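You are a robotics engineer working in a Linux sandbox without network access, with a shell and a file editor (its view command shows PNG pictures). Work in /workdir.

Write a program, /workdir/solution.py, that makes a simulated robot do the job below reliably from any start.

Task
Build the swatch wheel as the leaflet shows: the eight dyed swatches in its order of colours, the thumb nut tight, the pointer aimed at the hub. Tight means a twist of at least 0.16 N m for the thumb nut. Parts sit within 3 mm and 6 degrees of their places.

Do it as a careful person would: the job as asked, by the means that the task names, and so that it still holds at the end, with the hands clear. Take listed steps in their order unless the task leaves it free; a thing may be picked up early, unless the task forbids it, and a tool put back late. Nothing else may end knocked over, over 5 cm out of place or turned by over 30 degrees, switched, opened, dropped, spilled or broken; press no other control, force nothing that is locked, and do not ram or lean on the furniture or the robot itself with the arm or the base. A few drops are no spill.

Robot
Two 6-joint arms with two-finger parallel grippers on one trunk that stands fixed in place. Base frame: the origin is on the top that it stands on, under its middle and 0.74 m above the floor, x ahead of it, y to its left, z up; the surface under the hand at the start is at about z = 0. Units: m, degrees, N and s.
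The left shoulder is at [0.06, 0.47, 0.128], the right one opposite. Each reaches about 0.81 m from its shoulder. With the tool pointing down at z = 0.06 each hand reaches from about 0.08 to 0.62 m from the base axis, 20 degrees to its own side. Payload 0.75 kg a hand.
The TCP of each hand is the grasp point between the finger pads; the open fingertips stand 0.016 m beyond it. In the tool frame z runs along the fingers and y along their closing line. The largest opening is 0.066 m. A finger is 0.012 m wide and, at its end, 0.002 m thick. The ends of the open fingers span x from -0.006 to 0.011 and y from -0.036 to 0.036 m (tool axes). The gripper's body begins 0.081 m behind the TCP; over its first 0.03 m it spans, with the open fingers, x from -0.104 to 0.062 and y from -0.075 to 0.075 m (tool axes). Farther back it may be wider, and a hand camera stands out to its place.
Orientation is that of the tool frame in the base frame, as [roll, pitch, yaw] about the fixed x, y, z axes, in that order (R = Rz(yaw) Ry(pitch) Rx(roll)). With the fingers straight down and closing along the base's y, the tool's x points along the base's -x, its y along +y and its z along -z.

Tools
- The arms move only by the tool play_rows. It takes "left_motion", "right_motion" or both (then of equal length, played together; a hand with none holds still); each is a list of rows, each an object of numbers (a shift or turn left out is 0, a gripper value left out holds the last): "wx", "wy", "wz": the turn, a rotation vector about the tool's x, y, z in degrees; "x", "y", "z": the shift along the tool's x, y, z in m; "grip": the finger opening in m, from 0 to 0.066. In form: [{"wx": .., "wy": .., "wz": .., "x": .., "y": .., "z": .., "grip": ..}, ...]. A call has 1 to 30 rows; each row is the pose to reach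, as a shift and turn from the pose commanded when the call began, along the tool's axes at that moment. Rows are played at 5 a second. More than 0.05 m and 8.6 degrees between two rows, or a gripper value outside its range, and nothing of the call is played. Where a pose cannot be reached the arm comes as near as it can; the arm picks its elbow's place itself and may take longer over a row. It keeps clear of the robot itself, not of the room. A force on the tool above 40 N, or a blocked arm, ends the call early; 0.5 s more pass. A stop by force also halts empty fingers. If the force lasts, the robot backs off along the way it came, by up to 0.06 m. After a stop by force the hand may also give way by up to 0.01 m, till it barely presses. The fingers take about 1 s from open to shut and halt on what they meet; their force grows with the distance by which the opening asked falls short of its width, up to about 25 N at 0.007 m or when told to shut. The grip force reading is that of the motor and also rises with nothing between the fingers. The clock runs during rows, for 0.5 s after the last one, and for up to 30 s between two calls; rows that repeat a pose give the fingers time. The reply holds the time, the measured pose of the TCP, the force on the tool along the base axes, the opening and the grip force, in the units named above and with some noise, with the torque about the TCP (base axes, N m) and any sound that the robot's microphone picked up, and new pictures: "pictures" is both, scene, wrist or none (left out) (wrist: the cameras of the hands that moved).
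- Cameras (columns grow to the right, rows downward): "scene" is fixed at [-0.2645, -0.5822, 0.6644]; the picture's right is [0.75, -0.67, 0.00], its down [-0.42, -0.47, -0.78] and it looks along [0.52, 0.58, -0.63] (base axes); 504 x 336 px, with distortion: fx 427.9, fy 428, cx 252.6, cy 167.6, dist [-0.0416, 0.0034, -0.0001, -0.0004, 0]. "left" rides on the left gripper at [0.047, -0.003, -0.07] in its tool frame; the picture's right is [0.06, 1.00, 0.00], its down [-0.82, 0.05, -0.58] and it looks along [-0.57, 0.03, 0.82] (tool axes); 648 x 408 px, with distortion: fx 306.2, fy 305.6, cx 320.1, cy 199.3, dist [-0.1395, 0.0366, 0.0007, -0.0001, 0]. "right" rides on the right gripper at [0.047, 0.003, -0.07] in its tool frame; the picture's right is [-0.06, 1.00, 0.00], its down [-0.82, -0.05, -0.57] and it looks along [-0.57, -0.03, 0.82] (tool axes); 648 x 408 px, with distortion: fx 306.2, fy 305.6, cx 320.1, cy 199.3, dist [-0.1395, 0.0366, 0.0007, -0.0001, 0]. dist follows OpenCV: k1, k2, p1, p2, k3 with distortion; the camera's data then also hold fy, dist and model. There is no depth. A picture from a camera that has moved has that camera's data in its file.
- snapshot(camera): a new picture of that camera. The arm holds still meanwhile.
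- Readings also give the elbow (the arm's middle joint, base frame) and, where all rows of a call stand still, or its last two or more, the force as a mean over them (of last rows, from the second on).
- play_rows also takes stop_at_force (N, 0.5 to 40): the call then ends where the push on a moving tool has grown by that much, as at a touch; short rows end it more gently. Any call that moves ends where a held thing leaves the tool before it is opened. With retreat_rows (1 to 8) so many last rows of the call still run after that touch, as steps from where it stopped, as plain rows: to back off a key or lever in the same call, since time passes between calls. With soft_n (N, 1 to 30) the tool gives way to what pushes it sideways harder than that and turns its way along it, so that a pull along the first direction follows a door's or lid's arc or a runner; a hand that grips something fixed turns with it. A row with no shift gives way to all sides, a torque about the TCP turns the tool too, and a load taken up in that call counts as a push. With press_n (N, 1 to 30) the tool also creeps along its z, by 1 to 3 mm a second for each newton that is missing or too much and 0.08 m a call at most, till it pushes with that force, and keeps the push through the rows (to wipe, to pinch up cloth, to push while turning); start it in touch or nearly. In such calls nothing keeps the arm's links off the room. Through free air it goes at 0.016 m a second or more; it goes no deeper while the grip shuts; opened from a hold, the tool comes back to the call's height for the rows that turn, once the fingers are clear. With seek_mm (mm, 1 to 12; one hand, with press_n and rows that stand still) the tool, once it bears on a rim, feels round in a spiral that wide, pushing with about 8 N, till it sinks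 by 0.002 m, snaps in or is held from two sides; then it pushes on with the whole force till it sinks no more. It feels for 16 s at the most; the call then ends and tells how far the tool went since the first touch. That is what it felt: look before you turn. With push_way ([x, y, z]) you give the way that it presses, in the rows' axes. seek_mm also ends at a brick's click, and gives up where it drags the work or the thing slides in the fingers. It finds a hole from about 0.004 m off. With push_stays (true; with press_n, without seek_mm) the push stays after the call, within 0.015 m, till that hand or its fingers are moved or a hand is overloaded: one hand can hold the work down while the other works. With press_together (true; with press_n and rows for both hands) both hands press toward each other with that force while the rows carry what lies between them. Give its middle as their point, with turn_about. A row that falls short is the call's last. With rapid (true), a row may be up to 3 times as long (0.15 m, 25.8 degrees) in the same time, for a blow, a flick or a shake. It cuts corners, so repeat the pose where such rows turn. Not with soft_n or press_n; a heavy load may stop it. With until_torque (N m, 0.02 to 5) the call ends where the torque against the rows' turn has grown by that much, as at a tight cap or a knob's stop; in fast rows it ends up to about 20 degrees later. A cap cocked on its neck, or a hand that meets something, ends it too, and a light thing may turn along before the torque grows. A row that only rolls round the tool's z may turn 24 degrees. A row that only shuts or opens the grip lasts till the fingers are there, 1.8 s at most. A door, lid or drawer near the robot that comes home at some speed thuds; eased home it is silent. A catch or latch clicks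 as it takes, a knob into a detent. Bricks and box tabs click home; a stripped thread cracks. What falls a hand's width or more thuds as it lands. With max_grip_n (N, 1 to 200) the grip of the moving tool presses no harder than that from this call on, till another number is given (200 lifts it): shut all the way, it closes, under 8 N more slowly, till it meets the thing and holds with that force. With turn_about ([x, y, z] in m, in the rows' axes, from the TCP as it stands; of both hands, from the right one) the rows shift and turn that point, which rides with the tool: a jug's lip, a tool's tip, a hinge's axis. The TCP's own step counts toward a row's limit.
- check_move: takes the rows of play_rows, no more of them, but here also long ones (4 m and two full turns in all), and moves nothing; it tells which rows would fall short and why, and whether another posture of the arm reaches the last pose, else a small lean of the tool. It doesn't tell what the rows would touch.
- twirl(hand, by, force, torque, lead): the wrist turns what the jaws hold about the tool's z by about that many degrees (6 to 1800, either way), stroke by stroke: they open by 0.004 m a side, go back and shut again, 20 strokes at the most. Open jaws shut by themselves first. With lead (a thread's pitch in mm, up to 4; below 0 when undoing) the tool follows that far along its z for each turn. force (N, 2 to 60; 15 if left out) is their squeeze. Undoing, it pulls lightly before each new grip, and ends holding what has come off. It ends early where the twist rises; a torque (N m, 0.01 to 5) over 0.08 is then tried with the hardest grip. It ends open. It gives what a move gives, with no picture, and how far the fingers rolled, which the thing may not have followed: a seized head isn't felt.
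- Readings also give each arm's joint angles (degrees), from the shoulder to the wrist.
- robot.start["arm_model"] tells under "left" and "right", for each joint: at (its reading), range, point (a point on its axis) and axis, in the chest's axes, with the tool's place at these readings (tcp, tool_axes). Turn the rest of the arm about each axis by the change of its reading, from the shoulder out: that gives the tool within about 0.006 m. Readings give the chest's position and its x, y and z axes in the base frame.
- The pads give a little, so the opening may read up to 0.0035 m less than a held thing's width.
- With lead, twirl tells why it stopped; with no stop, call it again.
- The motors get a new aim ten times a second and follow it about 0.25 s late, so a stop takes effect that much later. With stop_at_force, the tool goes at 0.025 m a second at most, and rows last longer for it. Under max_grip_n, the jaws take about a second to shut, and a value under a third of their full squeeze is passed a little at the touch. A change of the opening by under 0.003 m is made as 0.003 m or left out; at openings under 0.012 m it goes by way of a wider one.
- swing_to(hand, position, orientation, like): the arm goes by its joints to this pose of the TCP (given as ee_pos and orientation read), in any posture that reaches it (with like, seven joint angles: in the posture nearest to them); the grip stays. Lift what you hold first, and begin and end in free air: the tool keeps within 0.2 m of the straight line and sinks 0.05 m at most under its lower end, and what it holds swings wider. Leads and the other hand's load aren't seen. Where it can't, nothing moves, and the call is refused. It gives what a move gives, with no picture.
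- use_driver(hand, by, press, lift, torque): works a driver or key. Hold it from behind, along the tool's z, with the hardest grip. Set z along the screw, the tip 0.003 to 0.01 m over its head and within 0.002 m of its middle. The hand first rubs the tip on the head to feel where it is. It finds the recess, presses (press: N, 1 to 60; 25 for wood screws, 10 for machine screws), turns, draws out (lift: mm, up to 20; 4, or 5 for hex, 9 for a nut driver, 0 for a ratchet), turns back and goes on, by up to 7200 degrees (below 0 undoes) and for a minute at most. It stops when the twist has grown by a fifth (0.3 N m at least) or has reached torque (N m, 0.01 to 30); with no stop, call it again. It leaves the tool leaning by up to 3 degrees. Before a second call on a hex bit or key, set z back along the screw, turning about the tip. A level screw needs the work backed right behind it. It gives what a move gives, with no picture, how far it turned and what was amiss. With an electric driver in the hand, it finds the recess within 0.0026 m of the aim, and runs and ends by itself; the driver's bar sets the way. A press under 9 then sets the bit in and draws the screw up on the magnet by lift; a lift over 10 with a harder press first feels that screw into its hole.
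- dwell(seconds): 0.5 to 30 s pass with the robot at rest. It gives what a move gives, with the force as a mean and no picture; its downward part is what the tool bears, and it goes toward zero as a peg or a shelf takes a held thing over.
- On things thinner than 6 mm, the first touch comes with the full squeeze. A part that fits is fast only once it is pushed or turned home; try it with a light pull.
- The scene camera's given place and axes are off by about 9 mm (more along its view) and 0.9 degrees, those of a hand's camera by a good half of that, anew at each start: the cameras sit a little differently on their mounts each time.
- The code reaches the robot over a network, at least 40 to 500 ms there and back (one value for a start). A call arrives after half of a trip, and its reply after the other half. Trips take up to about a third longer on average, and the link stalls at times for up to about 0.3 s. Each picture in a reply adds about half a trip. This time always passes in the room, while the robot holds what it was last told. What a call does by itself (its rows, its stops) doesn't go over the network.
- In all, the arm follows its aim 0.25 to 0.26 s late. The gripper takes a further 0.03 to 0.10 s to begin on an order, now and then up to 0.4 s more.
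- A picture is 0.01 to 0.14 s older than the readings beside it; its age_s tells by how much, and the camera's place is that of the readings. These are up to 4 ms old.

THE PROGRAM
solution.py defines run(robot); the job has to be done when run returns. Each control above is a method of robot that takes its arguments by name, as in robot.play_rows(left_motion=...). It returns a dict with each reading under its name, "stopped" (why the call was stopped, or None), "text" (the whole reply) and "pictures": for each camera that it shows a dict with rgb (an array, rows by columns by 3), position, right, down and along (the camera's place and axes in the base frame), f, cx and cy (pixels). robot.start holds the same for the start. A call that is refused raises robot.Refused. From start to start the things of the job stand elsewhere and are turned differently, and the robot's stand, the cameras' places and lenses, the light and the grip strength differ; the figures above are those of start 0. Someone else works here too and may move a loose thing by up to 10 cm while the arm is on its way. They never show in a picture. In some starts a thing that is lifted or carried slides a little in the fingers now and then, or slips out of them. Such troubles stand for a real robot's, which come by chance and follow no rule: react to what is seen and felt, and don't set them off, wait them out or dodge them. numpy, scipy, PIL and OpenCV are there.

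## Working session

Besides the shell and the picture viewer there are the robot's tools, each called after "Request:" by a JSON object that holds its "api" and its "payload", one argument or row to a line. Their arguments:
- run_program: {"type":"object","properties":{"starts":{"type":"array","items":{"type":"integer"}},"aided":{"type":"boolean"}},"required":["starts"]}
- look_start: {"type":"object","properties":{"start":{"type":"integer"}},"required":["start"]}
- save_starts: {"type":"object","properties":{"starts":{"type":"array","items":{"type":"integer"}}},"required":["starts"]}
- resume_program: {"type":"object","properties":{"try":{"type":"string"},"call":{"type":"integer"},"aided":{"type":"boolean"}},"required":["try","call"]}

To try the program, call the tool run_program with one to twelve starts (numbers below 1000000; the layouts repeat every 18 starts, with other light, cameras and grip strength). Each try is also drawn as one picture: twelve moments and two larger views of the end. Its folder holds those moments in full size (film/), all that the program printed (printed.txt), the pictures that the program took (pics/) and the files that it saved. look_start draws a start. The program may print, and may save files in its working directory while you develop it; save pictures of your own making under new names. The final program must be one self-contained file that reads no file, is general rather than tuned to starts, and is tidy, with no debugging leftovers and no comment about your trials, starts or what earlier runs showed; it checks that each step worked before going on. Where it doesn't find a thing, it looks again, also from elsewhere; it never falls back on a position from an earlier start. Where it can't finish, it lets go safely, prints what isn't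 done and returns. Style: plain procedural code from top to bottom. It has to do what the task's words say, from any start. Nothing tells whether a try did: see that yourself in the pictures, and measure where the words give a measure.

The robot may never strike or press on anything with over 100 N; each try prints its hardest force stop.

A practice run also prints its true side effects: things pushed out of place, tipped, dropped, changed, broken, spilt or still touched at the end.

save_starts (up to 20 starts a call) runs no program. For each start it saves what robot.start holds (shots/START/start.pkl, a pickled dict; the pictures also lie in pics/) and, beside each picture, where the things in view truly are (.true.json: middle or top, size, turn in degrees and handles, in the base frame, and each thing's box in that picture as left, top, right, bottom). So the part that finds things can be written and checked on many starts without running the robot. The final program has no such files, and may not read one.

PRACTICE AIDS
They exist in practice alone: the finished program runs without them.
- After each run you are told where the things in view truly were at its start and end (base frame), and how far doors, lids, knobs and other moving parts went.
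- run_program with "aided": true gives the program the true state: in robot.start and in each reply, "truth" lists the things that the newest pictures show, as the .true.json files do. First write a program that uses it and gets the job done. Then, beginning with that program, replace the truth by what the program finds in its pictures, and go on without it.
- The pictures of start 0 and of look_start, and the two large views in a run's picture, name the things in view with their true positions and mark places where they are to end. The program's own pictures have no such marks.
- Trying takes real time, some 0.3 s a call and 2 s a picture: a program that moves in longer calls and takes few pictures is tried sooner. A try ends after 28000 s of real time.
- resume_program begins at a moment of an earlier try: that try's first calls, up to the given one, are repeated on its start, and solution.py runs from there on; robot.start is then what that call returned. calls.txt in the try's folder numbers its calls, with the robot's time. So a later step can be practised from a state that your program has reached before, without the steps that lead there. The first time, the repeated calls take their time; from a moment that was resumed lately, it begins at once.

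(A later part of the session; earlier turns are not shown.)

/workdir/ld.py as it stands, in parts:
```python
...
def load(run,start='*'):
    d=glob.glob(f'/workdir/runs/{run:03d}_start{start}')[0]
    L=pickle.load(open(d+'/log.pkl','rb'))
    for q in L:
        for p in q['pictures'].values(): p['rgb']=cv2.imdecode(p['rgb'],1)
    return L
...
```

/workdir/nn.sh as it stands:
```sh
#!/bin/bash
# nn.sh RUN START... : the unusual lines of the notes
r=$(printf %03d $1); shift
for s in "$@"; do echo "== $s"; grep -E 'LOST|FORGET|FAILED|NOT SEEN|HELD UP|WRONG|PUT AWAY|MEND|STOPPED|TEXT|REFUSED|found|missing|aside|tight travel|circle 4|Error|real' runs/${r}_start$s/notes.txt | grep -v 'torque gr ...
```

Request:
{"api": "run_program", "payload": {
  "starts": [1,3,6,7,10,16],
  "aided": true
}}

```text
start 1: the program ran to its end; ended at 871 s after 449 calls; force stops 0; side effects: none; picture: runs/021_start1/film.png
truly, at the start (base frame, m): wheel stand middle [0.285, -0.012, 0.057], turned -90.0 degrees; bearing collar middle [0.116, -0.139, 0.01], turned -57.0 degrees; ribbed wheel middle [0.268, 0.397, 0.021], turned 28.0 degrees; red swatch middle [0.305, -0.27, 0.018], turned 0.0 degrees; orange swatch middle [0.21, -0.175, 0.018], turned -170.0 degrees; yellow swatch middle [0.4, -0.27, 0.018], turned -15.0 degrees; green swatch middle [0.191, -0.373, 0.018], turned -73.0 degrees; teal swatch middle [0.305, -0.175, 0.018], turned 175.0 degrees; blue swatch middle [0.423, -0.15, 0.018], turned 12.0 degrees; purple swatch middle [0.21, -0.27, 0.018], turned 165.0 degrees; pink swatch middle [0.319, -0.373, 0.018], turned -117.0 degrees; hub cover middle [0.421, 0.2, 0.018], turned 11.0 degrees; pointer post middle [0.445, -0.391, 0.043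], turned 178.0 degrees; thumb nut middle [0.444, -0.055, 0.018], turned 77.0 degrees
truly, at the end (base frame, m): wheel stand middle [0.284, -0.011, 0.057], turned -90.0 degrees; ribbed wheel middle [0.284, 0.021, 0.057], turned -90.0 degrees; red swatch middle [0.284, -0.042, 0.06], turned -90.0 degrees; orange swatch middle [0.24, -0.024, 0.06], turned -135.0 degrees; yellow swatch middle [0.221, 0.021, 0.06], turned -180.0 degrees; green swatch middle [0.239, 0.065, 0.06], turned 136.0 degrees; teal swatch middle [0.284, 0.085, 0.06], turned 90.0 degrees; blue swatch middle [0.328, 0.066, 0.06], turned 45.0 degrees; purple swatch middle [0.346, 0.022, 0.06], turned 0.0 degrees; pink swatch middle [0.328, -0.023, 0.06], turned -44.0 degrees; hub cover middle [0.284, 0.021, 0.079], turned 34.0 degrees; hub spacer middle [0.284, 0.021, 0.093], turned -15.0 degrees; pointer post middle [0.284, -0.082, 0.051], turned -90.0 degrees; thumb nut middle [0.284, 0.021, 0.107], turned 144.0 degrees
The swatch wheel is built.

start 3: the program ran to its end; ended at 1096 s after 597 calls; force stops 0; side effects: none; picture: runs/021_start3/film.png
truly, at the start (base frame, m): wheel stand middle [0.335, 0.038, 0.057], turned -90.0 degrees; bearing collar middle [0.205, 0.107, 0.016], turned 77.0 degrees; ribbed wheel middle [0.333, 0.411, 0.021], turned 115.0 degrees; red swatch middle [0.355, -0.22, 0.018], turned 0.0 degrees; orange swatch middle [0.217, -0.094, 0.018], turned 16.0 degrees; yellow swatch middle [0.514, -0.234, 0.018], turned -75.0 degrees; green swatch middle [0.26, -0.315, 0.018], turned 10.0 degrees; teal swatch middle [0.355, -0.125, 0.018], turned 175.0 degrees; blue swatch middle [0.479, -0.086, 0.018], turned -52.0 degrees; purple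 swatch middle [0.224, -0.21, 0.018], turned 82.0 degrees; pink swatch middle [0.365, -0.334, 0.018], turned 146.0 degrees; hub cover middle [0.46, 0.21, 0.018], turned -90.0 degrees; hub spacer middle [0.44, 0.105, 0.014], turned 36.0 degrees; pointer post middle [0.511, -0.407, 0.007], turned -169.0 degrees; thumb nut middle [0.465, 0.036, 0.018], turned -114.0 degrees; swatch board middle [0.365, 0.06, 0.005], turned -90.0 degrees
truly, at the end (base frame, m): wheel stand middle [0.335, 0.039, 0.057], turned -90.0 degrees; ribbed wheel middle [0.335, 0.071, 0.057], turned 0.0 degrees; red swatch middle [0.335, 0.007, 0.06], turned -90.0 degrees; orange swatch middle [0.291, 0.026, 0.06], turned -135.0 degrees; yellow swatch middle [0.272, 0.07, 0.06], turned -180.0 degrees; green swatch middle [0.29, 0.115, 0.06], turned 135.0 degrees; teal swatch middle [0.335, 0.134, 0.06], turned 91.0 degrees; blue swatch middle [0.379, 0.116, 0.06], turned 45.0 degrees; purple swatch middle [0.398, 0.071, 0.06], turned 0.0 degrees; pink swatch middle [0.38, 0.026, 0.06], turned -45.0 degrees; hub cover middle [0.335, 0.071, 0.079], turned -48.0 degrees; hub spacer middle [0.335, 0.071, 0.093], turned -61.0 degrees; pointer post middle [0.335, -0.033, 0.051], turned -91.0 degrees; thumb nut middle [0.335, 0.071, 0.107], turned -98.0 degrees
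The swatch wheel is built.

start 6: the program ran to its end; ended at 1103 s after 588 calls; force stops 0; side effects: none; picture: runs/021_start6/film.png
truly, at the start (base frame, m): wheel stand middle [0.276, 0.091, 0.057], turned 88.0 degrees; bearing collar middle [0.138, 0.08, 0.01], turned -100.0 degrees; ribbed wheel middle [0.291, 0.377, 0.021], turned 129.0 degrees; red swatch middle [0.291, -0.32, 0.018], turned -7.0 degrees; orange swatch middle [0.176, -0.167, 0.018], turned 123.0 degrees; yellow swatch middle [0.434, -0.297, 0.018], turned 66.0 degrees; green swatch middle [0.197, -0.404, 0.018], turned 95.0 degrees; teal swatch middle [0.305, -0.175, 0.018], turned 175.0 degrees; blue swatch middle [0.415, -0.163, 0.018], turned -127.0 degrees; purple swatch middle [0.176, -0.273, 0.018], turned 14.0 degrees; pink swatch middle [0.316, -0.416, 0.018], turned 120.0 degrees; hub cover middle [0.41, 0.16, 0.018], turned -90.0 degrees; hub spacer middle [0.406, -0.092, 0.014], turned -126.0 degrees; pointer post middle [0.371, -0.449, 0.007], turned -27.0 degrees; thumb nut middle [0.41, -0.009, 0.018], turned 51.0 degrees; swatch board middle [0.315, 0.01, 0.005], turned -90.0 degrees
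truly, at the end (base frame, m): wheel stand middle [0.275, 0.093, 0.057], turned 87.0 degrees; ribbed wheel middle [0.273, 0.061, 0.057], turned 177.0 degrees; red swatch middle [0.277, 0.124, 0.06], turned 87.0 degrees; orange swatch middle [0.32, 0.104, 0.06], turned 42.0 degrees; yellow swatch middle [0.336, 0.058, 0.06], turned -3.0 degrees; green swatch middle [0.315, 0.014, 0.06], turned -49.0 degrees; teal swatch middle [0.27, -0.002, 0.06], turned -94.0 degrees; blue swatch middle [0.227, 0.02, 0.06], turned -139.0 degrees; purple swatch middle [0.21, 0.065, 0.06], turned 177.0 degrees; pink swatch middle [0.232, 0.108, 0.06], turned 132.0 degrees; hub cover middle [0.273, 0.061, 0.079], turned -32.0 degrees; hub spacer middle [0.274, 0.062, 0.093], turned -126.0 degrees; pointer post middle [0.279, 0.165, 0.051], turned 87.0 degrees; thumb nut middle [0.274, 0.061, 0.107], turned 146.0 degrees
The swatch wheel is built.

start 7: the program ran to its end; ended at 1147 s after 545 calls; force stops 0; side effects: none; picture: runs/021_start7/film.png
truly, at the start (base frame, m): wheel stand middle [0.328, 0.047, 0.057], turned -91.0 degrees; bearing collar middle [0.231, 0.191, 0.019], turned -58.0 degrees; ribbed wheel middle [0.379, 0.446, 0.021], turned -131.0 degrees; red swatch middle [0.344, -0.211, 0.018], turned -1.0 degrees; orange swatch middle [0.25, -0.115, 0.018], turned -171.0 degrees; yellow swatch middle [0.437, -0.238, 0.018], turned -105.0 degrees; green swatch middle [0.265, -0.31, 0.018], turned 25.0 degrees; teal swatch middle [0.345, -0.116, 0.018], turned 174.0 degrees; blue swatch middle [0.44, -0.118, 0.018], turned -6.0 degrees; purple swatch middle [0.248, -0.21, 0.018], turned 164.0 degrees; pink swatch middle [0.37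, -0.37, 0.016], turned 58.0 degrees; hub cover middle [0.456, 0.217, 0.018], turned -91.0 degrees; hub spacer middle [0.501, -0.049, 0.014], turned -131.0 degrees; pointer post middle [0.537, -0.304, 0.007], turned 81.0 degrees; thumb nut middle [0.429, 0.002, 0.018], turned 175.0 degrees; swatch board middle [0.358, 0.068, 0.005], turned -91.0 degrees
truly, at the end (base frame, m): wheel stand middle [0.328, 0.048, 0.057], turned -91.0 degrees; ribbed wheel middle [0.329, 0.079, 0.057], turned 134.0 degrees; red swatch middle [0.328, 0.016, 0.06], turned -91.0 degrees; orange swatch middle [0.283, 0.036, 0.06], turned -136.0 degrees; yellow swatch middle [0.266, 0.08, 0.06], turned 178.0 degrees; green swatch middle [0.284, 0.125, 0.06], turned 134.0 degrees; teal swatch middle [0.33, 0.143, 0.06], turned 89.0 degrees; blue swatch middle [0.374, 0.123, 0.06], turned 44.0 degrees; purple swatch middle [0.392, 0.077, 0.06], turned -1.0 degrees; pink swatch middle [0.372, 0.033, 0.06], turned -46.0 degrees; hub cover middle [0.329, 0.079, 0.079], turned -47.0 degrees; hub spacer middle [0.328, 0.079, 0.093], turned -80.0 degrees; pointer post middle [0.381, -0.201, 0.016], turned -61.0 degrees; thumb nut middle [0.328, 0.08, 0.107], turned -120.0 degrees
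Stopped: the pointer would not go into its place. Not done: pointer

start 10: the program ran to its end; ended at 1270 s after 642 calls; force stops 0; side effects: none; picture: runs/021_start10/film.png
truly, at the start (base frame, m): wheel stand middle [0.285, -0.012, 0.057], turned -90.0 degrees; bearing collar middle [0.152, -0.037, 0.015], turned 136.0 degrees; ribbed wheel middle [0.272, 0.361, 0.021], turned -66.0 degrees; red swatch middle [0.318, -0.28, 0.018], turned 171.0 degrees; orange swatch middle [0.184, -0.183, 0.018], turned -22.0 degrees; yellow swatch middle [0.4, -0.27, 0.018], turned -15.0 degrees; green swatch middle [0.226, -0.317, 0.018], turned 38.0 degrees; teal swatch middle [0.305, -0.175, 0.018], turned 175.0 degrees; blue swatch middle [0.4, -0.175, 0.018], turned -5.0 degrees; purple swatch middle [0.125, -0.315, 0.009], turned 81.0 degrees; pink swatch middle [0.327, -0.399, 0.018], turned 74.0 degrees; hub cover middle [0.41, 0.16, 0.018], turned -90.0 degrees; hub spacer middle [0.41, 0.084, 0.014], turned -35.0 degrees; pointer post middle [0.501, -0.387, 0.007], turned -55.0 degrees; thumb nut middle [0.451, -0.08, 0.018], turned 157.0 degrees
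truly, at the end (base frame, m): wheel stand middle [0.285, -0.011, 0.057], turned -90.0 degrees; ribbed wheel middle [0.285, 0.021, 0.057], turned -180.0 degrees; red swatch middle [0.285, -0.042, 0.06], turned -89.0 degrees; orange swatch middle [0.24, -0.024, 0.06], turned -136.0 degrees; yellow swatch middle [0.222, 0.021, 0.06], turned -180.0 degrees; green swatch middle [0.24, 0.066, 0.06], turned 136.0 degrees; teal swatch middle [0.285, 0.084, 0.06], turned 91.0 degrees; blue swatch middle [0.33, 0.066, 0.06], turned 46.0 degrees; purple swatch middle [0.348, 0.021, 0.06], turned 1.0 degrees; pink swatch middle [0.329, -0.023, 0.06], turned -44.0 degrees; hub cover middle [0.285, 0.022, 0.079], turned -46.0 degrees; hub spacer middle [0.285, 0.022, 0.093], turned 42.0 degrees; pointer post middle [0.285, -0.083, 0.051], turned -90.0 degrees; thumb nut middle [0.285, 0.021, 0.107], turned -143.0 degrees
The swatch wheel is built.

start 16: the program ran to its end; ended at 913 s after 488 calls; force stops 0; side effects: none; picture: runs/021_start16/film.png
truly, at the start (base frame, m): wheel stand middle [0.335, 0.038, 0.057], turned -90.0 degrees; bearing collar middle [0.128, 0.218, 0.01], turned 36.0 degrees; ribbed wheel middle [0.345, 0.36, 0.021], turned -90.0 degrees; red swatch middle [0.355, -0.22, 0.018], turned 0.0 degrees; orange swatch middle [0.203, -0.086, 0.015], turned -11.0 degrees; yellow swatch middle [0.485, -0.267, 0.018], turned -44.0 degrees; green swatch middle [0.226, -0.333, 0.018], turned -6.0 degrees; teal swatch middle [0.369, -0.128, 0.018], turned 106.0 degrees; blue swatch middle [0.45, -0.125, 0.018], turned -5.0 degrees; purple swatch middle [0.26, -0.22, 0.018], turned 165.0 degrees; pink swatch middle [0.38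, -0.31, 0.018], turned 14.0 degrees; hub cover middle [0.46, 0.21, 0.018], turned -90.0 degrees; hub spacer middle [0.446, 0.0, 0.014], turned -74.0 degrees; pointer post middle [0.41, -0.397, 0.022], turned -22.0 degrees; thumb nut middle [0.502, -0.049, 0.018], turned 131.0 degrees; swatch board middle [0.365, 0.06, 0.005], turned -90.0 degrees
truly, at the end (base frame, m): wheel stand middle [0.334, 0.039, 0.057], turned -90.0 degrees; ribbed wheel middle [0.334, 0.071, 0.057], turned -179.0 degrees; red swatch middle [0.335, 0.008, 0.06], turned -90.0 degrees; orange swatch middle [0.29, 0.027, 0.06], turned -134.0 degrees; yellow swatch middle [0.271, 0.071, 0.06], turned 180.0 degrees; green swatch middle [0.288, 0.115, 0.06], turned 135.0 degrees; teal swatch middle [0.333, 0.134, 0.06], turned 90.0 degrees; blue swatch middle [0.378, 0.117, 0.06], turned 45.0 degrees; purple swatch middle [0.397, 0.072, 0.06], turned 1.0 degrees; pink swatch middle [0.379, 0.028, 0.06], turned -45.0 degrees; hub cover middle [0.334, 0.071, 0.079], turned -37.0 degrees; hub spacer middle [0.334, 0.072, 0.093], turned -113.0 degrees; pointer post middle [0.334, -0.032, 0.051], turned -90.0 degrees; thumb nut middle [0.334, 0.071, 0.107], turned 8.0 degrees
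The swatch wheel is built.
```

```bash
cd /workdir; ./nn.sh 21 1 3 6 7 10 16
```

```text
== 1
[449 871s] real 974.95 cpu 52.01
== 3
[72 179s] set aside spacer [400. 260.   9.]
[206 416s]   FORGET pink
[206 416s] FAILED TRY pink
[208 420s] found pink None [ 412.89 -289.84    9.12] 0.11
[374 678s] set aside nut [460. 220.   9.]
[483 887s] set aside pointer [ 400. -320.    9.]
[510 928s]   FORGET pointer
[510 928s] FAILED TRY pointer
[514 938s] found pointer None [ 422.5  -302.74   14.67] 65.80
[514 938s] set aside pointer [ 420. -300.    9.]
[525 955s]   HELD UP closing in [ 4.27  1.96  5.73  0.19 -0.79  0.02]
[526 956s] FAILED TRY pointer
[532 971s] set aside pointer [ 420. -300.    9.]
[559 1011s]   FORGET pointer
[559 1011s] FAILED TRY pointer
[561 1015s] found pointer None [ 422.6  -296.68    8.99] 0.03
[581 1055s]     circle 4.00 [ 1.73  1.66 -2.33 -0.27  0.29  0.07]
[585 1060s] FAILED TRY pointer
[597 1096s] real 1152.96 cpu 60.39
== 6
[54 151s]   FORGET collar
[54 151s] FAILED TRY collar
[56 154s] found collar None [ 81.94 158.01   0.03] 0.02
[96 220s]   TEXT play_rows None right hand out of reach, approached as far as the arm can: row 3 (row 3: the arm would meet the robot's body; short by 0.006 m and 0.0 deg
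[96 220s]   HELD UP closing in [-0.11 -0.34 10.4  -0.13 -0.09  0.18]
[97 222s] FAILED TRY green
[108 246s]   TEXT play_rows None right hand out of reach, approached as far as the arm can: row 3 (row 3: the arm would meet the robot's body; short by 0.004 m and 0.0 de
[108 246s]   HELD UP closing in [-0.32  0.13  7.81  0.03  0.02  0.23]
[109 247s] FAILED TRY green
[362 669s] set aside nut [400. 160.   9.]
[399 750s]     circle 4.00 [ 0.33 -0.16  2.59 -0.07 -0.03 -0.22]
[471 909s] set aside pointer [ 220. -140.    9.]
[494 949s]   FORGET pointer
[494 949s] FAILED TRY pointer
[497 957s] found pointer None [ 210.67 -144.61   13.67] 85.72
[497 957s] set aside pointer [ 280. -200.   16.]
[511 978s] set aside pointer [ 280. -120.    9.]
[535 1016s]   FORGET pointer
[535 1016s] FAILED TRY pointer
[538 1024s] found pointer None [ 266.51 -127.22   14.54] 87.21
[538 1024s] set aside pointer [ 260. -120.    9.]
[588 1103s] real 1160.18 cpu 67.47
== 7
[325 676s] set aside nut [180.   0.   0.]
[421 901s] set aside pointer [ 440. -280.   16.]
[439 934s] set aside pointer [ 380. -300.    9.]
[465 978s]   FORGET pointer
[465 978s] FAILED TRY pointer
[467 984s] found pointer None [ 381.2  -300.95   16.09] 89.98
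[467 984s] set aside pointer [ 340. -260.    9.]
[490 1023s]   FORGET pointer
[490 1023s] FAILED TRY pointer
[492 1029s] found pointer None [ 347.1  -270.69   16.07] 89.96
[492 1029s] set aside pointer [ 340. -280.    9.]
[509 1061s]   FORGET pointer
[509 1061s] FAILED TRY pointer
[511 1067s] found pointer None [ 352.41 -277.69   17.48] 79.03
[511 1067s] set aside pointer [ 400. -240.    9.]
[513 1071s]   FORGET pointer
[513 1071s] FAILED TRY pointer
[515 1075s] found pointer None [ 351.79 -278.36   17.99] 79.54
[515 1075s] set aside pointer [ 400. -240.    9.]
[532 1103s]   FORGET pointer
[532 1103s] FAILED TRY pointer
[534 1109s] found pointer None [ 398.05 -235.62   17.25] 70.89
[534 1109s] set aside pointer [ 360. -280.    9.]
[536 1116s]   FORGET pointer
[536 1116s] FAILED TRY pointer
[538 1121s] found pointer None [ 397.14 -234.21   18.55] 77.12
[538 1121s] set aside pointer [ 360. -280.    9.]
[540 1128s]   FORGET pointer
[540 1128s] FAILED TRY pointer
[542 1134s] found pointer None [ 397.89 -235.95   18.12] 72.01
[542 1134s] set aside pointer [ 360. -280.    9.]
[544 1141s]   FORGET pointer
[544 1141s] FAILED TRY pointer
[544 1141s] STOPPED the pointer would not go into its place
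[545 1147s] real 1203.27 cpu 70.82
== 10
[52 157s]   tight travel 0.01
[55 165s]   FORGET collar
[55 165s] FAILED TRY collar
[55 165s]   tight travel 0.00
[57 171s] found collar None [110.18  17.08   0.07] 0.10
[58 177s]   tight travel 0.01
[66 192s]   tight travel 0.01
[347 704s]     circle 4.00 [ 0.13  0.51  2.69 -0.   -0.09  0.27]
[420 880s] set aside pointer [ 400. -300.   16.]
[439 913s] set aside pointer [ 360. -340.    9.]
[462 952s]   FORGET pointer
[462 952s] FAILED TRY pointer
[464 958s] found pointer None [ 362.68 -335.72   16.03] 89.97
[464 958s] set aside pointer [ 360. -340.    9.]
[486 995s]   FORGET pointer
[486 995s] FAILED TRY pointer
[488 1000s] found pointer None [ 363.23 -341.12   16.11] 89.86
[488 1000s] set aside pointer [ 360. -340.    9.]
[511 1038s]   FORGET pointer
[511 1038s] FAILED TRY pointer
[513 1044s] found pointer None [ 358.22 -334.64   16.01] 89.98
[513 1044s] set aside pointer [ 400. -300.    9.]
[530 1076s]   FORGET pointer
[530 1076s] FAILED TRY pointer
[532 1081s] found pointer None [ 409.67 -298.69   16.03] 89.94
[532 1081s] set aside pointer [ 400. -300.    9.]
[552 1115s]   FORGET pointer
[552 1115s] FAILED TRY pointer
[554 1120s] found pointer None [ 422.09 -292.03   16.05] 89.95
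[554 1120s] set aside pointer [ 400. -360.    9.]
[574 1156s]   FORGET pointer
[574 1156s] FAILED TRY pointer
[576 1159s] found pointer None [ 435.74 -339.58   16.04] 89.81
[576 1159s] set aside pointer [ 400. -280.   16.]
[593 1184s] set aside pointer [ 400. -360.    9.]
[642 1270s] real 1379.87 cpu 68.08
== 16
[221 418s] FAILED TRY purple
[333 609s] set aside nut [180. -60.   0.]
[438 829s] set aside pointer [ 440. -320.    9.]
[488 913s] real 1018.05 cpu 60.83
```

```bash
cd /workdir; awk '/CHECKPOINT nut/{f=1} f' runs/021_start7/notes.txt | cut -c1-200
```

```text
[421 901s] CHECKPOINT nut call 421
[421 901s] set aside pointer [ 440. -280.   16.]
[421 901s] pick pointer right [19.89 41.72 66.48 -0.95 72.3  26.45]
[425 912s]   loose pointer 0.8901099 91 [-1.22  0.2   0.13  0.11  0.11  0.34]
[426 914s]     lower [-0.95 -0.8   0.7   0.03 -0.06 -0.14] [-1.6 -1.1  1.3]
[426 914s]     trim 0 [-0.93 -0.8   0.7   0.03 -0.06 -0.14]
[427 916s]     lower [-0.06 -0.41  1.62  0.02 -0.07  0.04] [0.5 0.2 1.3]
[428 918s]     trim 1 [-0.91 -0.91 -0.09 -0.05  0.24  0.04]
[431 921s]   held pointer 0.59140325 0.72809404 58 [-0.24  0.2   0.28  0.03 -0.2   0.25] gap 12.80
[431 921s] put pointer 0.13 [ 20.12  19.25 103.87  -0.4   57.32 107.25]
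[433 925s]   held pointer 0.6910257 0.86206895 58 [ 0.17 -0.02  0.09  0.01  0.3   0.05] gap 12.80
[434 928s]     lower [ 0.5   0.26  1.41  0.27 -0.22  0.48] [ 0.5 -0.1  2.5]
[435 929s]     trim 1 [-0.02 -0.02  0.65  0.06  0.08 -0.12]
[436 930s]     lower [ 1.08 -0.45  0.92 -0.03 -0.13 -0.03] [1.2 0.2 3.1]
[439 934s]   loose pointer 0.8604651 86 [ 0.2   0.57  0.71  0.09  0.13 -0.11]
[439 934s]    truth pointer ([0.427, -0.315, 0.016], 0.0, 90, [0.009, 0.023]) 
[439 934s] set aside pointer [ 380. -300.    9.]
[439 934s] pick pointer right [   0.54   20.91  111.71   48.32   59.07 -122.85]
[442 944s]   loose pointer 1.0 120 [-0.68 -2.39 -0.38  0.34 -0.06  0.05]
[443 946s]     lower [ 1.23  0.58  1.47 -0.41 -0.04  0.34] [0.7 0.9 1.9]
[445 948s]     trim 2 [-0.39 -1.12  0.56 -0.94  0.78  0.04]
[446 950s]     lower [ 1.12 -0.07  3.31 -0.12 -0.55  0.37] [ 0.2 -0.8  6.3]
[455 961s]     trim 8 [0.5  0.58 1.91 0.01 0.6  0.34]
[458 964s]   held pointer 0.61542743 0.7787963 53 [ 0.29 -0.03 -0.31 -0.09 -0.17 -0.3 ] gap 12.80
[458 964s] put pointer 11.43 [  3.55  23.   105.19  43.23  83.53  42.93]
[460 971s]   held pointer 0.58033806 0.73431426 52 [-1.02  0.02  0.76  0.21 -0.83 -0.58] gap 12.80
[461 973s]     lower [-0.08 -0.17  0.47 -0.21 -0.26  0.29] [1.  0.4 1. ]
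[461 973s]     trim 0 [ 0.11 -0.43  1.38 -0.21 -0.26  0.29]
[462 975s]     lower [ 0.02 -0.6   0.75 -0.29 -0.15  0.24] [1.9 0.5 2.5]
[465 978s]   loose pointer 0.24944027 36 [-0.66  0.15  1.12  0.11  0.25 -1.3 ]
[465 978s]   FORGET pointer
[465 978s]    truth pointer ([0.379, -0.267, 0.016], -150.0, 90, [0.009, 0.023]) 
[465 978s] FAILED TRY pointer
[467 984s] found pointer None [ 381.2  -300.95   16.09] 89.98
[467 984s]    truth pointer ([0.379, -0.267, 0.016], -150.0, 90, [0.009, 0.023]) 
[467 984s] set aside pointer [ 340. -260.    9.]
[467 984s] pick pointer right [ 55.6   23.9  106.68 -38.18  73.96 131.96]
[469 991s]   loose pointer 1.0 123 [ 0.75 -0.27 -0.38 -0.3  -0.12 -0.12]
[470 993s]     lower [-0.22  1.29  1.15  0.45 -0.18 -0.06] [0.8 1.  1.4]
[471 994s]     trim 1 [-1.23  0.29  1.43  0.16 -0.1  -0.16]
[472 996s]     lower [ 0.88  1.79  2.9   0.57 -0.19  0.17] [-0.1  1.7  4.1]
[480 1006s]     trim 8 [ 0.94  0.77  1.32 -0.59  0.13 -0.21]
[483 1009s]   held pointer 0.59005636 0.75184315 51 [ 0.02  0.05  0.04  0.1  -0.11 -0.3 ] gap 12.80
[483 1009s] put pointer 11.11 [ 10.3   17.28 114.02  46.93  77.02  44.41]
[485 1016s]   held pointer 0.59150505 0.75385994 51 [-0.29  0.02  0.04 -0.01 -0.3  -0.08] gap 12.80
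[486 1018s]     lower [ 0.99 -0.6  -0.12 -0.5  -0.26  0.17] [1.7 0.5 1.5]
[486 1018s]     trim 0 [ 1.22 -1.15  0.73 -0.5  -0.26  0.17]
[487 1020s]     lower [ 0.6  -0.74  0.86 -0.52 -0.26  0.07] [0.9 0.1 2.2]
[490 1023s]   loose pointer 0.081881486 37 [ 0.71 -1.67  2.1   0.06  0.26  0.81]
[490 1023s]   FORGET pointer
[490 1023s]    truth pointer ([0.344, -0.236, 0.016], -149.0, 90, [0.009, 0.023]) 
[490 1023s] FAILED TRY pointer
[492 1029s] found pointer None [ 347.1  -270.69   16.07] 89.96
[492 1029s]    truth pointer ([0.344, -0.236, 0.016], -149.0, 90, [0.009, 0.023]) 
[492 1029s] set aside pointer [ 340. -280.    9.]
[492 1029s] pick pointer right [ 62.16  24.66 105.36 -35.45  76.88 135.21]
[494 1036s]   loose pointer 1.0 123 [ 0.75 -0.17 -0.4  -0.38 -0.12 -0.02]
[495 1038s]     lower [-0.83 -0.55  0.87  0.23  0.1   0.26] [0.  0.3 1.7]
[495 1038s]     trim 0 [-0.82 -0.5   0.84  0.23  0.1   0.26]
[496 1040s]     lower [-0.53 -0.15  1.02  0.18  0.17  0.27] [0.1 0.1 3.1]
[497 1041s]     trim 1 [ 0.74  0.96  0.78  0.64 -0.34  0.25]
[500 1044s]   held pointer 0.60 0.8703704 54 [ 2.73  0.34 -1.33  0.76  0.96 -1.09] gap 12.80
[500 1044s] put pointer 10.88 [  7.27  16.6  115.51  45.51  77.28  42.99]
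[502 1052s]   held pointer 0.68792 0.87418664 54 [-1.4  -0.05  1.02  0.04 -1.   -0.2 ] gap 13.10
[503 1054s]     lower [ 1.18 -1.01  0.81 -0.41 -0.22  0.25] [0.9 0.5 1.4]
[505 1056s]     trim 2 [ 0.49 -1.6  -0.58 -0.45  0.21  0.31]
[506 1058s]     lower [ 1.58 -0.74  0.09 -0.26 -0.12  0.34] [ 0.8 -0.3  3.1]
[509 1061s]   loose pointer 0.06320387 38 [-1.33 -1.71  1.19  0.27  0.12  1.25]
[509 1061s]   FORGET pointer
[509 1061s]    truth pointer ([0.375, -0.249, 0.016], -128.0, 66, [-0.018, 0.049]) 
[509 1061s] FAILED TRY pointer
[511 1067s] found pointer None [ 352.41 -277.69   17.48] 79.03
[511 1067s]    truth pointer ([0.375, -0.249, 0.016], -128.0, 66, [-0.018, 0.049]) 
[511 1067s] set aside pointer [ 400. -240.    9.]
[511 1067s] pick pointer right [ 40.8   43.81  68.28 -11.16 106.58  -7.87]
[513 1071s]   loose pointer 0.63754094 102 [ 0.85  1.71  3.53  2.58 -1.98  1.11]
[513 1071s]   FORGET pointer
[513 1071s] FAILED TRY pointer
[515 1075s] found pointer None [ 351.79 -278.36   17.99] 79.54
[515 1075s]    truth pointer ([0.375, -0.249, 0.016], -128.0, 66, [-0.018, 0.049]) 
[515 1075s] set aside pointer [ 400. -240.    9.]
[515 1075s] pick pointer right [ 40.82  44.02  68.11 -11.24 107.04  -8.07]
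[517 1080s]   loose pointer 0.64705884 102 [ 1.12  1.68  2.19  3.54 -2.13  1.66]
[518 1082s]     lower [ 0.66  0.24 -1.8   0.09  0.13  0.05] [ 7.5  5.9 -1.8]
[518 1082s]     trim 0 [ 0.64  0.25 -1.8   0.09  0.13  0.05]
[519 1084s]     lower [ 1.61  0.99  1.83  0.41 -0.26 -0.22] [0.7 0.6 3.2]
[521 1086s]     trim 2 [ 0.12  0.18  0.15 -0.14  0.33 -0.27]
[524 1090s]   held pointer 0.5602041 0.64102566 78 [-0.41  0.44 -0.44 -0.12 -0.74  0.29] gap 12.80
[524 1090s] put pointer 6.88 [  16.11   22.17   99.42   38.77   74.33 -123.39]
[526 1095s]   held pointer 0.59196585 0.67745733 80 [-0.01 -0.01 -0.44 -0.14 -0.6   0.12] gap 12.80
[527 1097s]     lower [ 1.45 -1.77  0.96 -0.29 -0.28  0.27] [ 0.2 -0.2  2.3]
[528 1099s]     trim 1 [ 0.91 -0.76 -0.13  0.03  0.12  0.29]
[529 1100s]     lower [ 2.18 -0.02  4.97  0.45 -0.16 -0.19] [ 1.8 -0.8 10.9]
[532 1103s]   loose pointer 0.23091762 90 [-0.69 -2.78  0.01 -0.09  0.13  3.95]
[532 1103s]   FORGET pointer
[532 1103s]    truth pointer ([0.381, -0.201, 0.016], -61.0, 66, [-0.018, 0.049]) 
[532 1103s] FAILED TRY pointer
[534 1109s] found pointer None [ 398.05 -235.62   17.25] 70.89
[534 1109s]    truth pointer ([0.381, -0.201, 0.016], -61.0, 66, [-0.018, 0.049]) 
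[534 1109s] set aside pointer [ 360. -280.    9.]
[534 1109s] pick pointer right [ 54.59  29.37  89.46 -28.63  78.79 125.68]
[536 1116s]   loose pointer 0.50713265 94 [1.3  4.29 0.54 1.8  0.88 3.25]
[536 1116s]   FORGET pointer
[536 1116s] FAILED TRY pointer
[538 1121s] found pointer None [ 397.14 -234.21   18.55] 77.12
[538 1121s]    truth pointer ([0.381, -0.201, 0.016], -61.0, 66, [-0.018, 0.049]) 
[538 1121s] set aside pointer [ 360. -280.    9.]
[538 1121s] pick pointer right [ 56.33  34.26  84.39 -31.48  85.28 129.03]
[540 1128s]   loose pointer 0.293876 78 [2.29 1.17 0.33 0.76 0.52 3.36]
[540 1128s]   FORGET pointer
[540 1128s] FAILED TRY pointer
[542 1134s] found pointer None [ 397.89 -235.95   18.12] 72.01
[542 1134s]    truth pointer ([0.381, -0.201, 0.016], -61.0, 66, [-0.018, 0.049]) 
[542 1134s] set aside pointer [ 360. -280.    9.]
[542 1134s] pick pointer right [ 54.91  30.05  88.75 -29.21  79.89 126.3 ]
[544 1141s]   loose pointer 0.355801 83 [1.72 4.75 1.67 2.38 2.25 3.64]
[544 1141s]   FORGET pointer
[544 1141s] FAILED TRY pointer
[544 1141s] STOPPED the pointer would not go into its place
[545 1147s] real 1203.27 cpu 70.82
```

```bash
cd /workdir; cat pv.py; cat off.py; python3 pv.py 21 7 441 457 459 464 x1
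```

```text
# pv.py run start calls... : sheet of the pictures taken at these calls (or all after a call with +N)
import sys; from ld import *
L=load(int(sys.argv[1]),sys.argv[2]); a=sys.argv[3:]
sc=float(a.pop()[1:]) if a[-1][0]=='x' else 0.75
ids=[i for i,q in enumerate(L) if q['pictures'] and i>=int(a[0])] if a[0][0]=='+' else [int(x) for x in a]
ims=[(i,p['rgb']) for i in ids for p in L[i]['pictures'].values()][:12]
sheet([m for _,m in ims],'tmp/pv.png',min(len(ims),max(1,int(2000/(648*sc)))),sc,[i for i,_ in ims])
from ld import *
import glob as _g,json,time,sys
for _f in sorted(_g.glob('/workdir/src/*.py')): exec(compile(open(_f).read(),_f,'exec'))
exec(open('/workdir/dev.py').read())
np.set_printoptions(precision=2,suppress=True,linewidth=200)
class Fake:
    def __init__(s,start): s.start=start
SURV=[(7,0)]+[(8,s) for s in(1,3,4,6,7,10,11,14,15,16)]
def short(n): return n.replace(' swatch','').replace('wheel stand','stand').replace('pointer post','pointer').split()[-1]
def replay(run,s,job=None,upto=None):
    L=load(run,s); job=job or begin(Fake(L[0])); V=[]; T={}
    for i,q in enumerate(L[:upto]):
        for t in q.get('truth') or []: T[short(t['name'])]=t
        if 'left_ee_pos' in q: take_in(job,q)
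        if q['call'][0]=='snapshot':
            h=q['call'][1]['camera']; V.append(view_of(job[h],q['pictures'][h])); V[-1]['call']=i; V[-1]['truth']={short(t['name']):t for t in q.get('truth') or []}
    return job,V,T
def tpose(T,name):
    t=T[name]; a=t['yaw']*DEG; c=np.array(t['centre'])+heading(a)*{'stand':-0.032,'pointer':0.0145}.get(name,0)
    return flat(c[0],c[1],c[2]-t['size'][2]/2,a)
def draw(v,W,sc=1,shapes=None):
    im=cv2.resize(v['rgb'],None,fx=sc,fy=sc,interpolation=cv2.INTER_CUBIC)
    for n,T in W.items():
        e=visible_edges(v,SHAPE[kind_of(n)],T,[(SHAPE[kind_of(m)],b) for m,b in W.items() if m!=n])
        if len(e):
            for p in edge_pixels(v,e,T)[0]:
                x,y=int(round((p[0]+.5)*sc-.5)),int(round((p[1]+.5)*sc-.5)); im[y:y+1+(sc>2),x:x+1+(sc>2)]=(0,255,0) if n not in POCKET else (255,255,255)
    return im
def calibrated(run,s):
    job,V,T=replay(run,s); A,at=pickle.load(open('/workdir/tmp/t2.pkl','rb'))[s]
    for h in HANDS: job[h].update(A[h])
    for v in V: aim_view(job[v['hand']],v)
    names=[n for n in at if n!='stand']
    X=np.array([tpose(T,n)[:2,3] for n in names]); Y=np.array([at[n][:2,3] for n in names]); x,y=X-X.mean(0),Y-Y.mean(0)
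    a=np.arctan2((x[:,0]*y[:,1]-x[:,1]*y[:,0]).sum(),(x*y).sum()); G=flat(*Y.mean(0),0,a)@flat(*-X.mean(0),0)
    job['at']=dict(at); b=T['board']; job['board']=G@flat(*b['centre'][:2],0,(b['yaw']+90)*DEG)
    return job,V,T,G
def compare(job,T):
    names=[n for n in job['at']]; mid=lambda n:(SHAPE[kind_of(n)]['corners'].min(0)+SHAPE[kind_of(n)]['corners'].max(0))/2
    X=np.array([T[n]['centre'] for n in names]); Y=np.array([carry(job['at'][n],mid(n)) for n in names]); x,y=(X-X.mean(0))[:,:2],(Y-Y.mean(0))[:,:2]
    a=np.arctan2((x[:,0]*y[:,1]-x[:,1]*y[:,0]).sum(),(x*y).sum()); G=flat(*Y.mean(0)[:2],0,a)@flat(*-X.mean(0)[:2],0)
    E=(Y-carry(G,X))*1e3; tl=np.array([tilt_of(job['at'][n])/DEG-T[n]['tilt'] for n in names])
    return f"rms {np.sqrt((E**2).mean(0))} missing {[n for n in PARTS if n not in names]} "+' '.join(f'{n}{e}t{t:.0f}' for n,e,t in zip(names,E,tl) if norm(e)>1.8 or abs(t)>2)
def crop(v,n,T,sc=6,r=50,shape=None):
    e=visible_edges(v,shape or SHAPE[kind_of(n)],T,[]); px,nn,c=match_edges(v,e,T,2); at=edge_pixels(v,e,T)[0]; err=((at-px)*nn).sum(1)
    c0=at.mean(0).astype(int); x0,y0=max(c0[0]-r,0),max(c0[1]-r,0); im=cv2.resize((255*(v['rgb'][y0:y0+2*r,x0:x0+2*r]/255)**.7).astype('u1'),None,fx=sc,fy=sc,interpolation=cv2.INTER_CUBIC)
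    for p,ok,cc in zip(at,np.abs(err)<1.2,c): cv2.circle(im,tuple(((p-(x0,y0)+.5)*sc).astype(int)),2,(0,255,0) if ok and cc>10 else (0,255,255) if ok and cc>4 else (255,0,0),-1)
    return im
def vw(job,L,i):
    j=max(k for k in range(i) if 'left_ee_pos' in L[k])
    if 'left_finger_gap' in L[j]: take_in(job,L[j])
    h=L[i]['call'][1]['camera']; return view_of(job[h],L[i]['pictures'][h])
def ck(run,s,tag): return pickle.load(open(f'/workdir/runs/{run:03d}_start{s}/ck_{tag}.pkl','rb'))
def note(*a): print(*a)
def cases(run,s,fn):
    L=load(run,s); T={}; k=0
    for f,n,job,hand,a in pickle.load(open(f'/workdir/runs/{run:03d}_start{s}/cases.pkl','rb')):
        while k<=n:
            for t in L[k].get('truth') or []: T[short(t['name'])]=t
            k+=1
        if f==fn: yield n,job,job[hand],view_of(job[hand],L[n]['pictures'][hand]),(a or [None])[0],dict(T)Traceback (most recent call last):
  File "/workdir/pv.py", line 7, in <module>
    sheet([m for _,m in ims],'tmp/pv.png',min(len(ims),max(1,int(2000/(648*sc)))),sc,[i for i,_ in ims])
    ~~~~~^^^^^^^^^^^^^^^^^^^^^^^^^^^^^^^^^^^^^^^^^^^^^^^^^^^^^^^^^^^^^^^^^^^^^^^^^^^^^^^^^^^^^^^^^^^^^^^
  File "/workdir/ld.py", line 15, in sheet
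    h=max(i.shape[0] for i in o); w=max(i.shape[1] for i in o)
ValueError: max() iterable argument is empty
```

```bash
cd /workdir; python3 pv.py 21 7 +439 x0.75; python3 - <<'E'
from ld import *
L=load(21,7)
print([i for i,q in enumerate(L) if q['pictures'] and i>=439][:12])
E
```

```text
[439, 442, 458, 460, 465, 467, 469, 483, 485, 490, 492, 494]
```

View /workdir/tmp/pv.png

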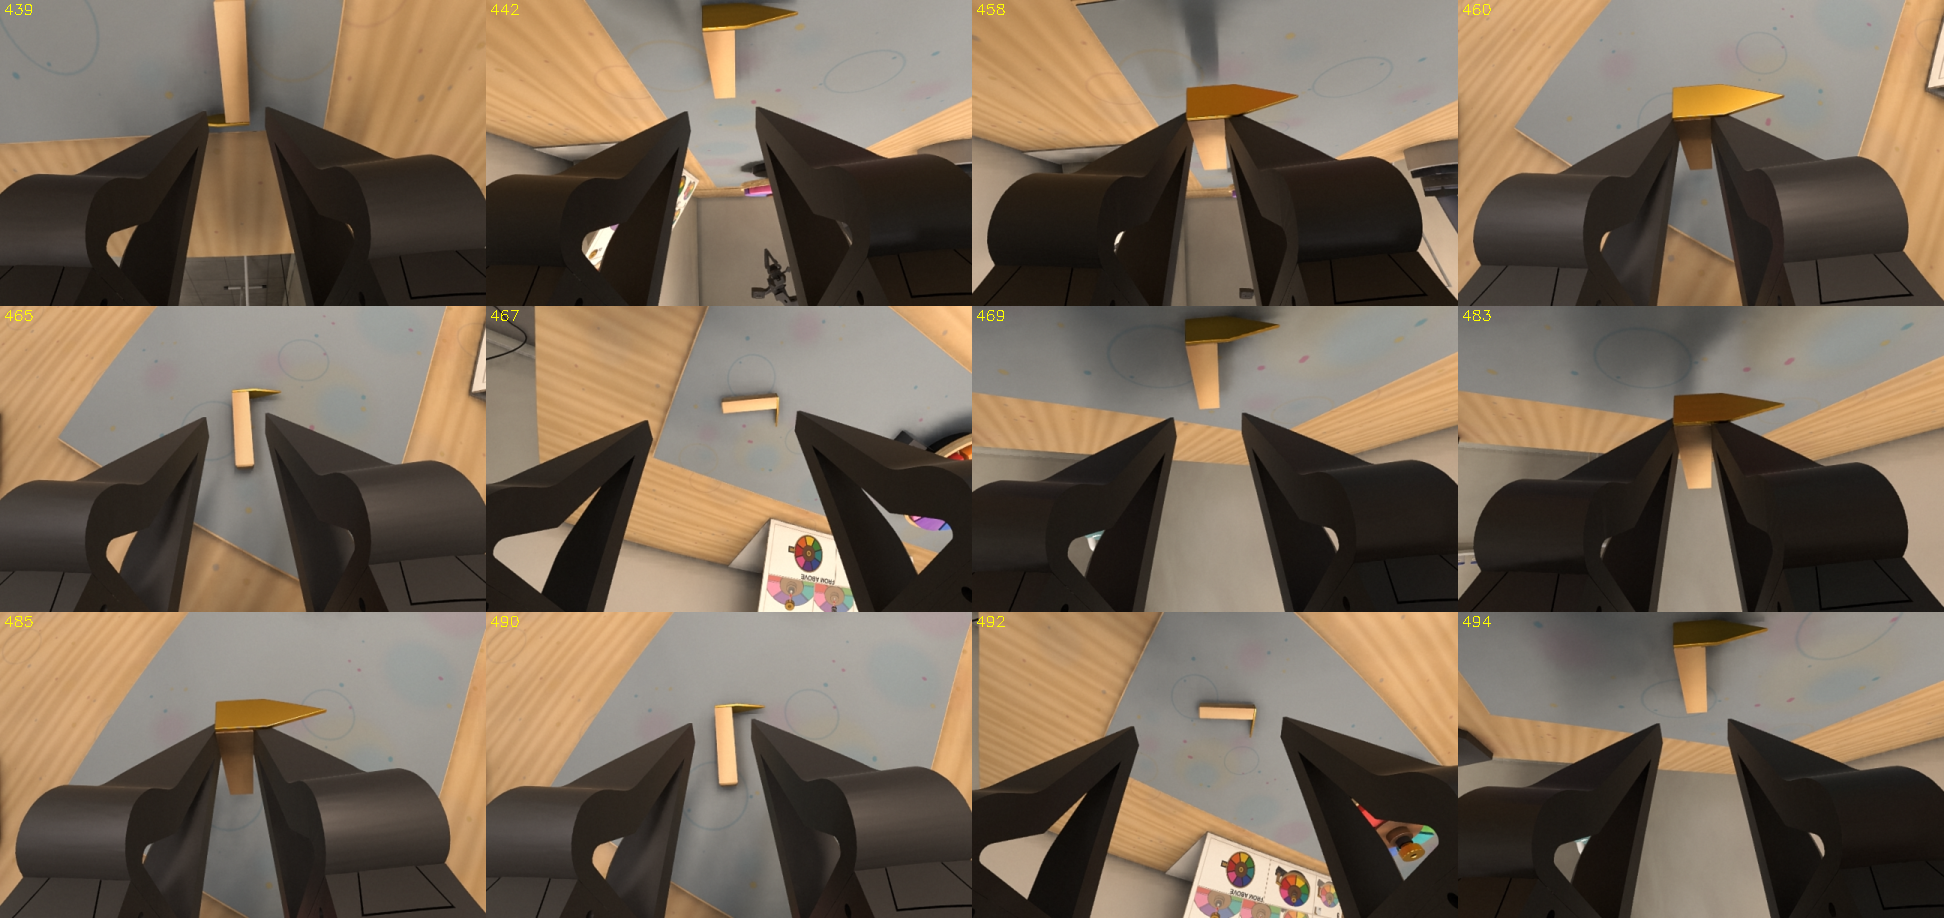

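```bash
cd /workdir; awk '/^\[483 /{f=1} f' runs/021_start3/notes.txt | cut -c1-170 | grep -v 'trim' | head -80; echo; sed -n '/^\[9[0-9] /p;/^\[1[01][0-9] /p' runs/021_start6/notes.txt | grep -E 'pick|TEXT' | cut -c1-330; echo; sed -n '/^\[21[5-9] /p;/^\[22[0-5] /p' runs/021_start16/notes.txt | cut -c1-200
```

```text
[483 887s]   base 0.8679371 414 [-0.33  0.2  -0.09  0.01 -0.06  0.03]
[483 887s]   seated? nut 0.8453608 0.814433 97 [ 0.34  0.57  0.44 -0.27 -1.49 90.39] [ 0.06  0.52  0.06  0.02 -0.06 90.35]
[483 887s]    truth nut ([0.335, 0.071, 0.107], -98.0, 0, [0.098, 0.115]) 
[483 887s] CHECKPOINT nut call 483
[483 887s] set aside pointer [ 400. -320.    9.]
[483 887s] pick pointer right [ -11.43   35.84   86.94   38.56   78.16 -125.93]
[487 898s]   loose pointer 0.9735554 123 [ 0.44 -0.88  0.1   0.3   0.11  0.07]
[488 900s]     lower [ 2.2  -0.64  0.57 -0.45 -0.53  0.07] [0.8 0.2 1.7]
[490 903s]     lower [ 2.83 -0.31  0.29 -0.34 -0.52 -0.19] [-0.3  0.9  2.1]
[502 915s]   held pointer 0.68157893 0.85714287 56 [-1.49 -0.08  0.35 -0.3  -0.14  0.27] gap 12.70
[502 915s] put pointer 11.24 [ 49.73  19.56 109.9  -46.28  77.71 -47.02]
[504 921s]   held pointer 0.7736842 0.98214287 56 [ 0.02  0.02  0.02  0.04 -0.01 -0.19] gap 12.70
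[505 923s]     lower [ 3.82  2.32  0.88  0.58 -0.17 -0.26] [1.5 0.6 2.8]
[507 926s]     lower [ 3.74  2.92  2.94  0.44 -0.09 -0.11] [3.9 4.9 0.6]
[510 928s]   loose pointer 0.01885458 40 [ 0.38 -1.53 -1.74 -0.53  0.27 -0.17]
[510 928s]   FORGET pointer
[510 928s]    truth pointer ([0.451, -0.287, 0.016], -158.0, 66, [-0.018, 0.049]) 
[510 928s] FAILED TRY pointer
[514 938s] found pointer None [ 422.5  -302.74   14.67] 65.80
[514 938s]    truth pointer ([0.451, -0.287, 0.016], -158.0, 66, [-0.018, 0.049]) 
[514 938s] set aside pointer [ 420. -300.    9.]
[514 938s] pick pointer right [ 23.79  42.79  62.9    2.62 100.44   2.79]
[516 944s]   loose pointer 0.72303915 122 [-1.57 -0.88  0.66  1.53 -1.65  0.41]
[517 946s]     lower [ 2.35  1.91 -3.2   0.01  0.11  0.09] [ 7.7  4.6 -0.5]
[525 955s]     lower [ 4.27  1.96  5.23  0.19 -0.79  0.02] [1.8 0.5 1.4]
[525 955s]   HELD UP closing in [ 4.27  1.96  5.73  0.19 -0.79  0.02]
[526 956s] FAILED TRY pointer
[529 964s]   base 0.8729337 988 [-0.13  0.79  0.9   0.31 -0.21  0.08]
[529 964s]   colours [8. 0. 0. 0. 0. 0. 0. 0.]
[532 971s] set aside pointer [ 420. -300.    9.]
[532 971s] pick pointer right [23.58 40.25 66.46  3.03 97.31  1.9 ]
[534 975s]   loose pointer 0.76196057 122 [-0.97 -0.34 -0.85  1.7  -1.36  0.43]
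[535 977s]     lower [ 1.45  2.97 -3.04 -0.03  0.11 -0.2 ] [ 8.9  3.9 -1. ]
[537 980s]     lower [ 3.27  3.01  2.96  0.34 -0.27 -0.04] [2.1 0.8 2.5]
[548 990s]   held pointer 0.543964 0.62226635 77 [-0.08  0.14  0.38 -0.12  0.17  0.35] gap 12.90
[548 990s] put pointer 7.13 [ 44.58  19.46 103.56 -38.62  73.63 122.97]
[550 995s]   held pointer 0.5651578 0.6582571 72 [-1.35  0.05 -0.4  -0.    0.65  0.05] gap 12.90
[551 998s]     lower [2.4  2.19 1.07 0.15 0.11 0.08] [0.5 0.8 2.2]
[553 1000s]     lower [ 3.51  2.88  2.75  0.39 -0.11 -0.05] [3.2 2.7 0.4]
[556 1003s]   loose pointer 0.6762065 94 [-1.2   0.34 -0.98 -0.62  0.25 -1.07]
[556 1003s]    truth pointer ([0.425, -0.307, 0.043], 120.0, 0, [0.009, 0.076]) 
[556 1003s] pick pointer right [ 25.67  14.2  102.53   1.36  63.6  -91.99]
[559 1011s]   loose pointer 0.44937766 73 [ 2.68 -4.23  0.1   0.01  0.06 -1.28]
[559 1011s]   FORGET pointer
[559 1011s] FAILED TRY pointer
[561 1015s] found pointer None [ 422.6  -296.68    8.99] 0.03
[561 1015s]    truth pointer ([0.425, -0.307, 0.043], 120.0, 0, [0.009, 0.076]) 
[561 1015s] pick pointer right [ 25.38  14.16 102.55   1.43  63.63  87.38]
[563 1020s]   loose pointer 1.0 87 [-0.05  0.94 -0.14 -0.04 -0.01 -0.01]
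[564 1022s]     lower [ 3.44  1.37  1.05  0.03 -0.44 -0.2 ] [0.8 0.5 3. ]
[566 1024s]     lower [ 3.03  1.27  1.15  0.05 -0.43  0.04] [0.9 0.9 1.9]
[571 1030s]   held pointer 0.8805085 1.0 98 [-0.29 -0.69  0.27  0.85  0.67 -0.16] gap 12.90
[571 1030s] put pointer 0.21 [ 55.84  32.33  71.18   2.69  76.51 -32.66]
[574 1038s]   held pointer 0.8805085 1.0 98 [ 0.5  -0.06 -0.2  -0.01 -0.01 -0.05] gap 12.90
[574 1038s]   base 0.7798268 301 [ 0.71 -1.59  0.23 -0.74  0.04  0.22]
[574 1038s]   socket 0.8937965 62 [ 0.09  1.34 -0.03 -0.05 -0.04 -0.21]
[575 1040s]     lower [ 2.69  1.67 -0.1   0.12 -0.13 -0.07] [1.1 1.8 2.5]
[578 1044s]     lower [ 2.6   2.24  6.21  0.41 -0.44  0.06] [3.2 4.1 7.4]
[579 1048s]     circle 2.00 [ 2.    1.42  5.1   0.22 -0.13 -0.04]
[580 1052s]     circle 3.00 [ 1.91  1.72  4.49  0.12 -0.02  0.16]
[581 1055s]     circle 4.00 [ 1.73  1.66 -2.33 -0.27  0.29  0.07]
[582 1057s]     lower [ 1.45  1.83  1.69 -0.08 -0.11  0.19] [3.8 4.2 1.3]
[585 1060s]   base 0.82404864 411 [ 0.18 -0.32 -0.04  0.22  0.08 -0.2 ]
[585 1060s]   seated? pointer 0.975 0.8243243 80 [ 1.1  -1.74  2.67 -1.01 -0.26  0.37] [ 1.1  -1.74  2.67 -1.01 -0.26  0.37]
[585 1060s] FAILED TRY pointer
[588 1069s]   base 0.8889953 997 [-0.7   2.05 -0.29  0.51 -0.18 -0.01]
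[588 1069s]   colours [7.67 0.   0.   0.   0.   0.   0.   0.  ]
[593 1081s]   base 0.83025616 673 [-0.42 -1.06 -0.14 -0.14  0.18  0.07]
[593 1081s]   seated? pointer 0.8292195 0.82134783 121 [-0.17 -0.33  0.71 -0.24  0.61 -0.2 ] [ 0.7   0.65  0.06  0.04  0.12 -0.14]
[593 1081s]    truth pointer ([0.335, -0.033, 0.051], -91.0, 0, [0.017, 0.084]) 
[593 1081s] CHECKPOINT pointer call 593
[596 1091s]   base 0.8871037 880 [ 0.78  1.15  0.02  0.17 -0.2  -0.06]
[596 1091s]   seated? pointer 0.93939394 0.94 99 [ 0.76 -0.93  0.13 -0.69 -0.39 -0.26] [ 0.46 -0.29 -0.01 -0.02 -0.03  0.04]
[597 1096s] real 1152.96 cpu 60.39

[91 209s] pick green right [ 24.05 -28.6  156.58   4.85  50.17  22.21]
[96 220s]   TEXT play_rows None right hand out of reach, approached as far as the arm can: row 3 (row 3: the arm would meet the robot's body; short by 0.006 m and 0.0 degrees)
[104 237s] pick green right [  24.04  -28.47  156.72    4.86   50.14 -157.95]
[108 246s]   TEXT play_rows None right hand out of reach, approached as far as the arm can: row 3 (row 3: the arm would meet the robot's body; short by 0.004 m and 0.0 degrees)
[117 271s] pick green right [ 19.91 -19.74 150.97   7.98  56.38  16.03]

[215 410s]     trim 1 [ 0.34  0.23 -0.58  0.13 -0.   -0.03]
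[216 412s]     lower [ 0.45  0.01  0.62  0.09 -0.22  0.25] [1.7 0.5 2.7]
[217 413s]     trim 1 [ 0.15  0.48  0.12  0.13 -0.    0.27]
[218 414s]     lower [ 0.16 -0.15  1.81 -0.08  0.04  0.14] [-0.9 -1.7  4. ]
[221 418s]   base 0.8725374 360 [ 0.03 -0.3  -0.07  0.25 -0.22 -1.35]
[221 418s]   seated? purple 1.0 0.6363636 66 [ 2.17  0.65  2.34  2.23 -1.56  0.39] [ 2.17  0.65  2.34  2.23 -1.56  0.39]
[221 418s] FAILED TRY purple
[225 431s]   base 0.8429167 785 [-0.39 -0.22  0.52 -0.21  0.1   0.29]
[225 431s]   colours [5. 0. 0. 0. 0. 0. 0. 0.]
```

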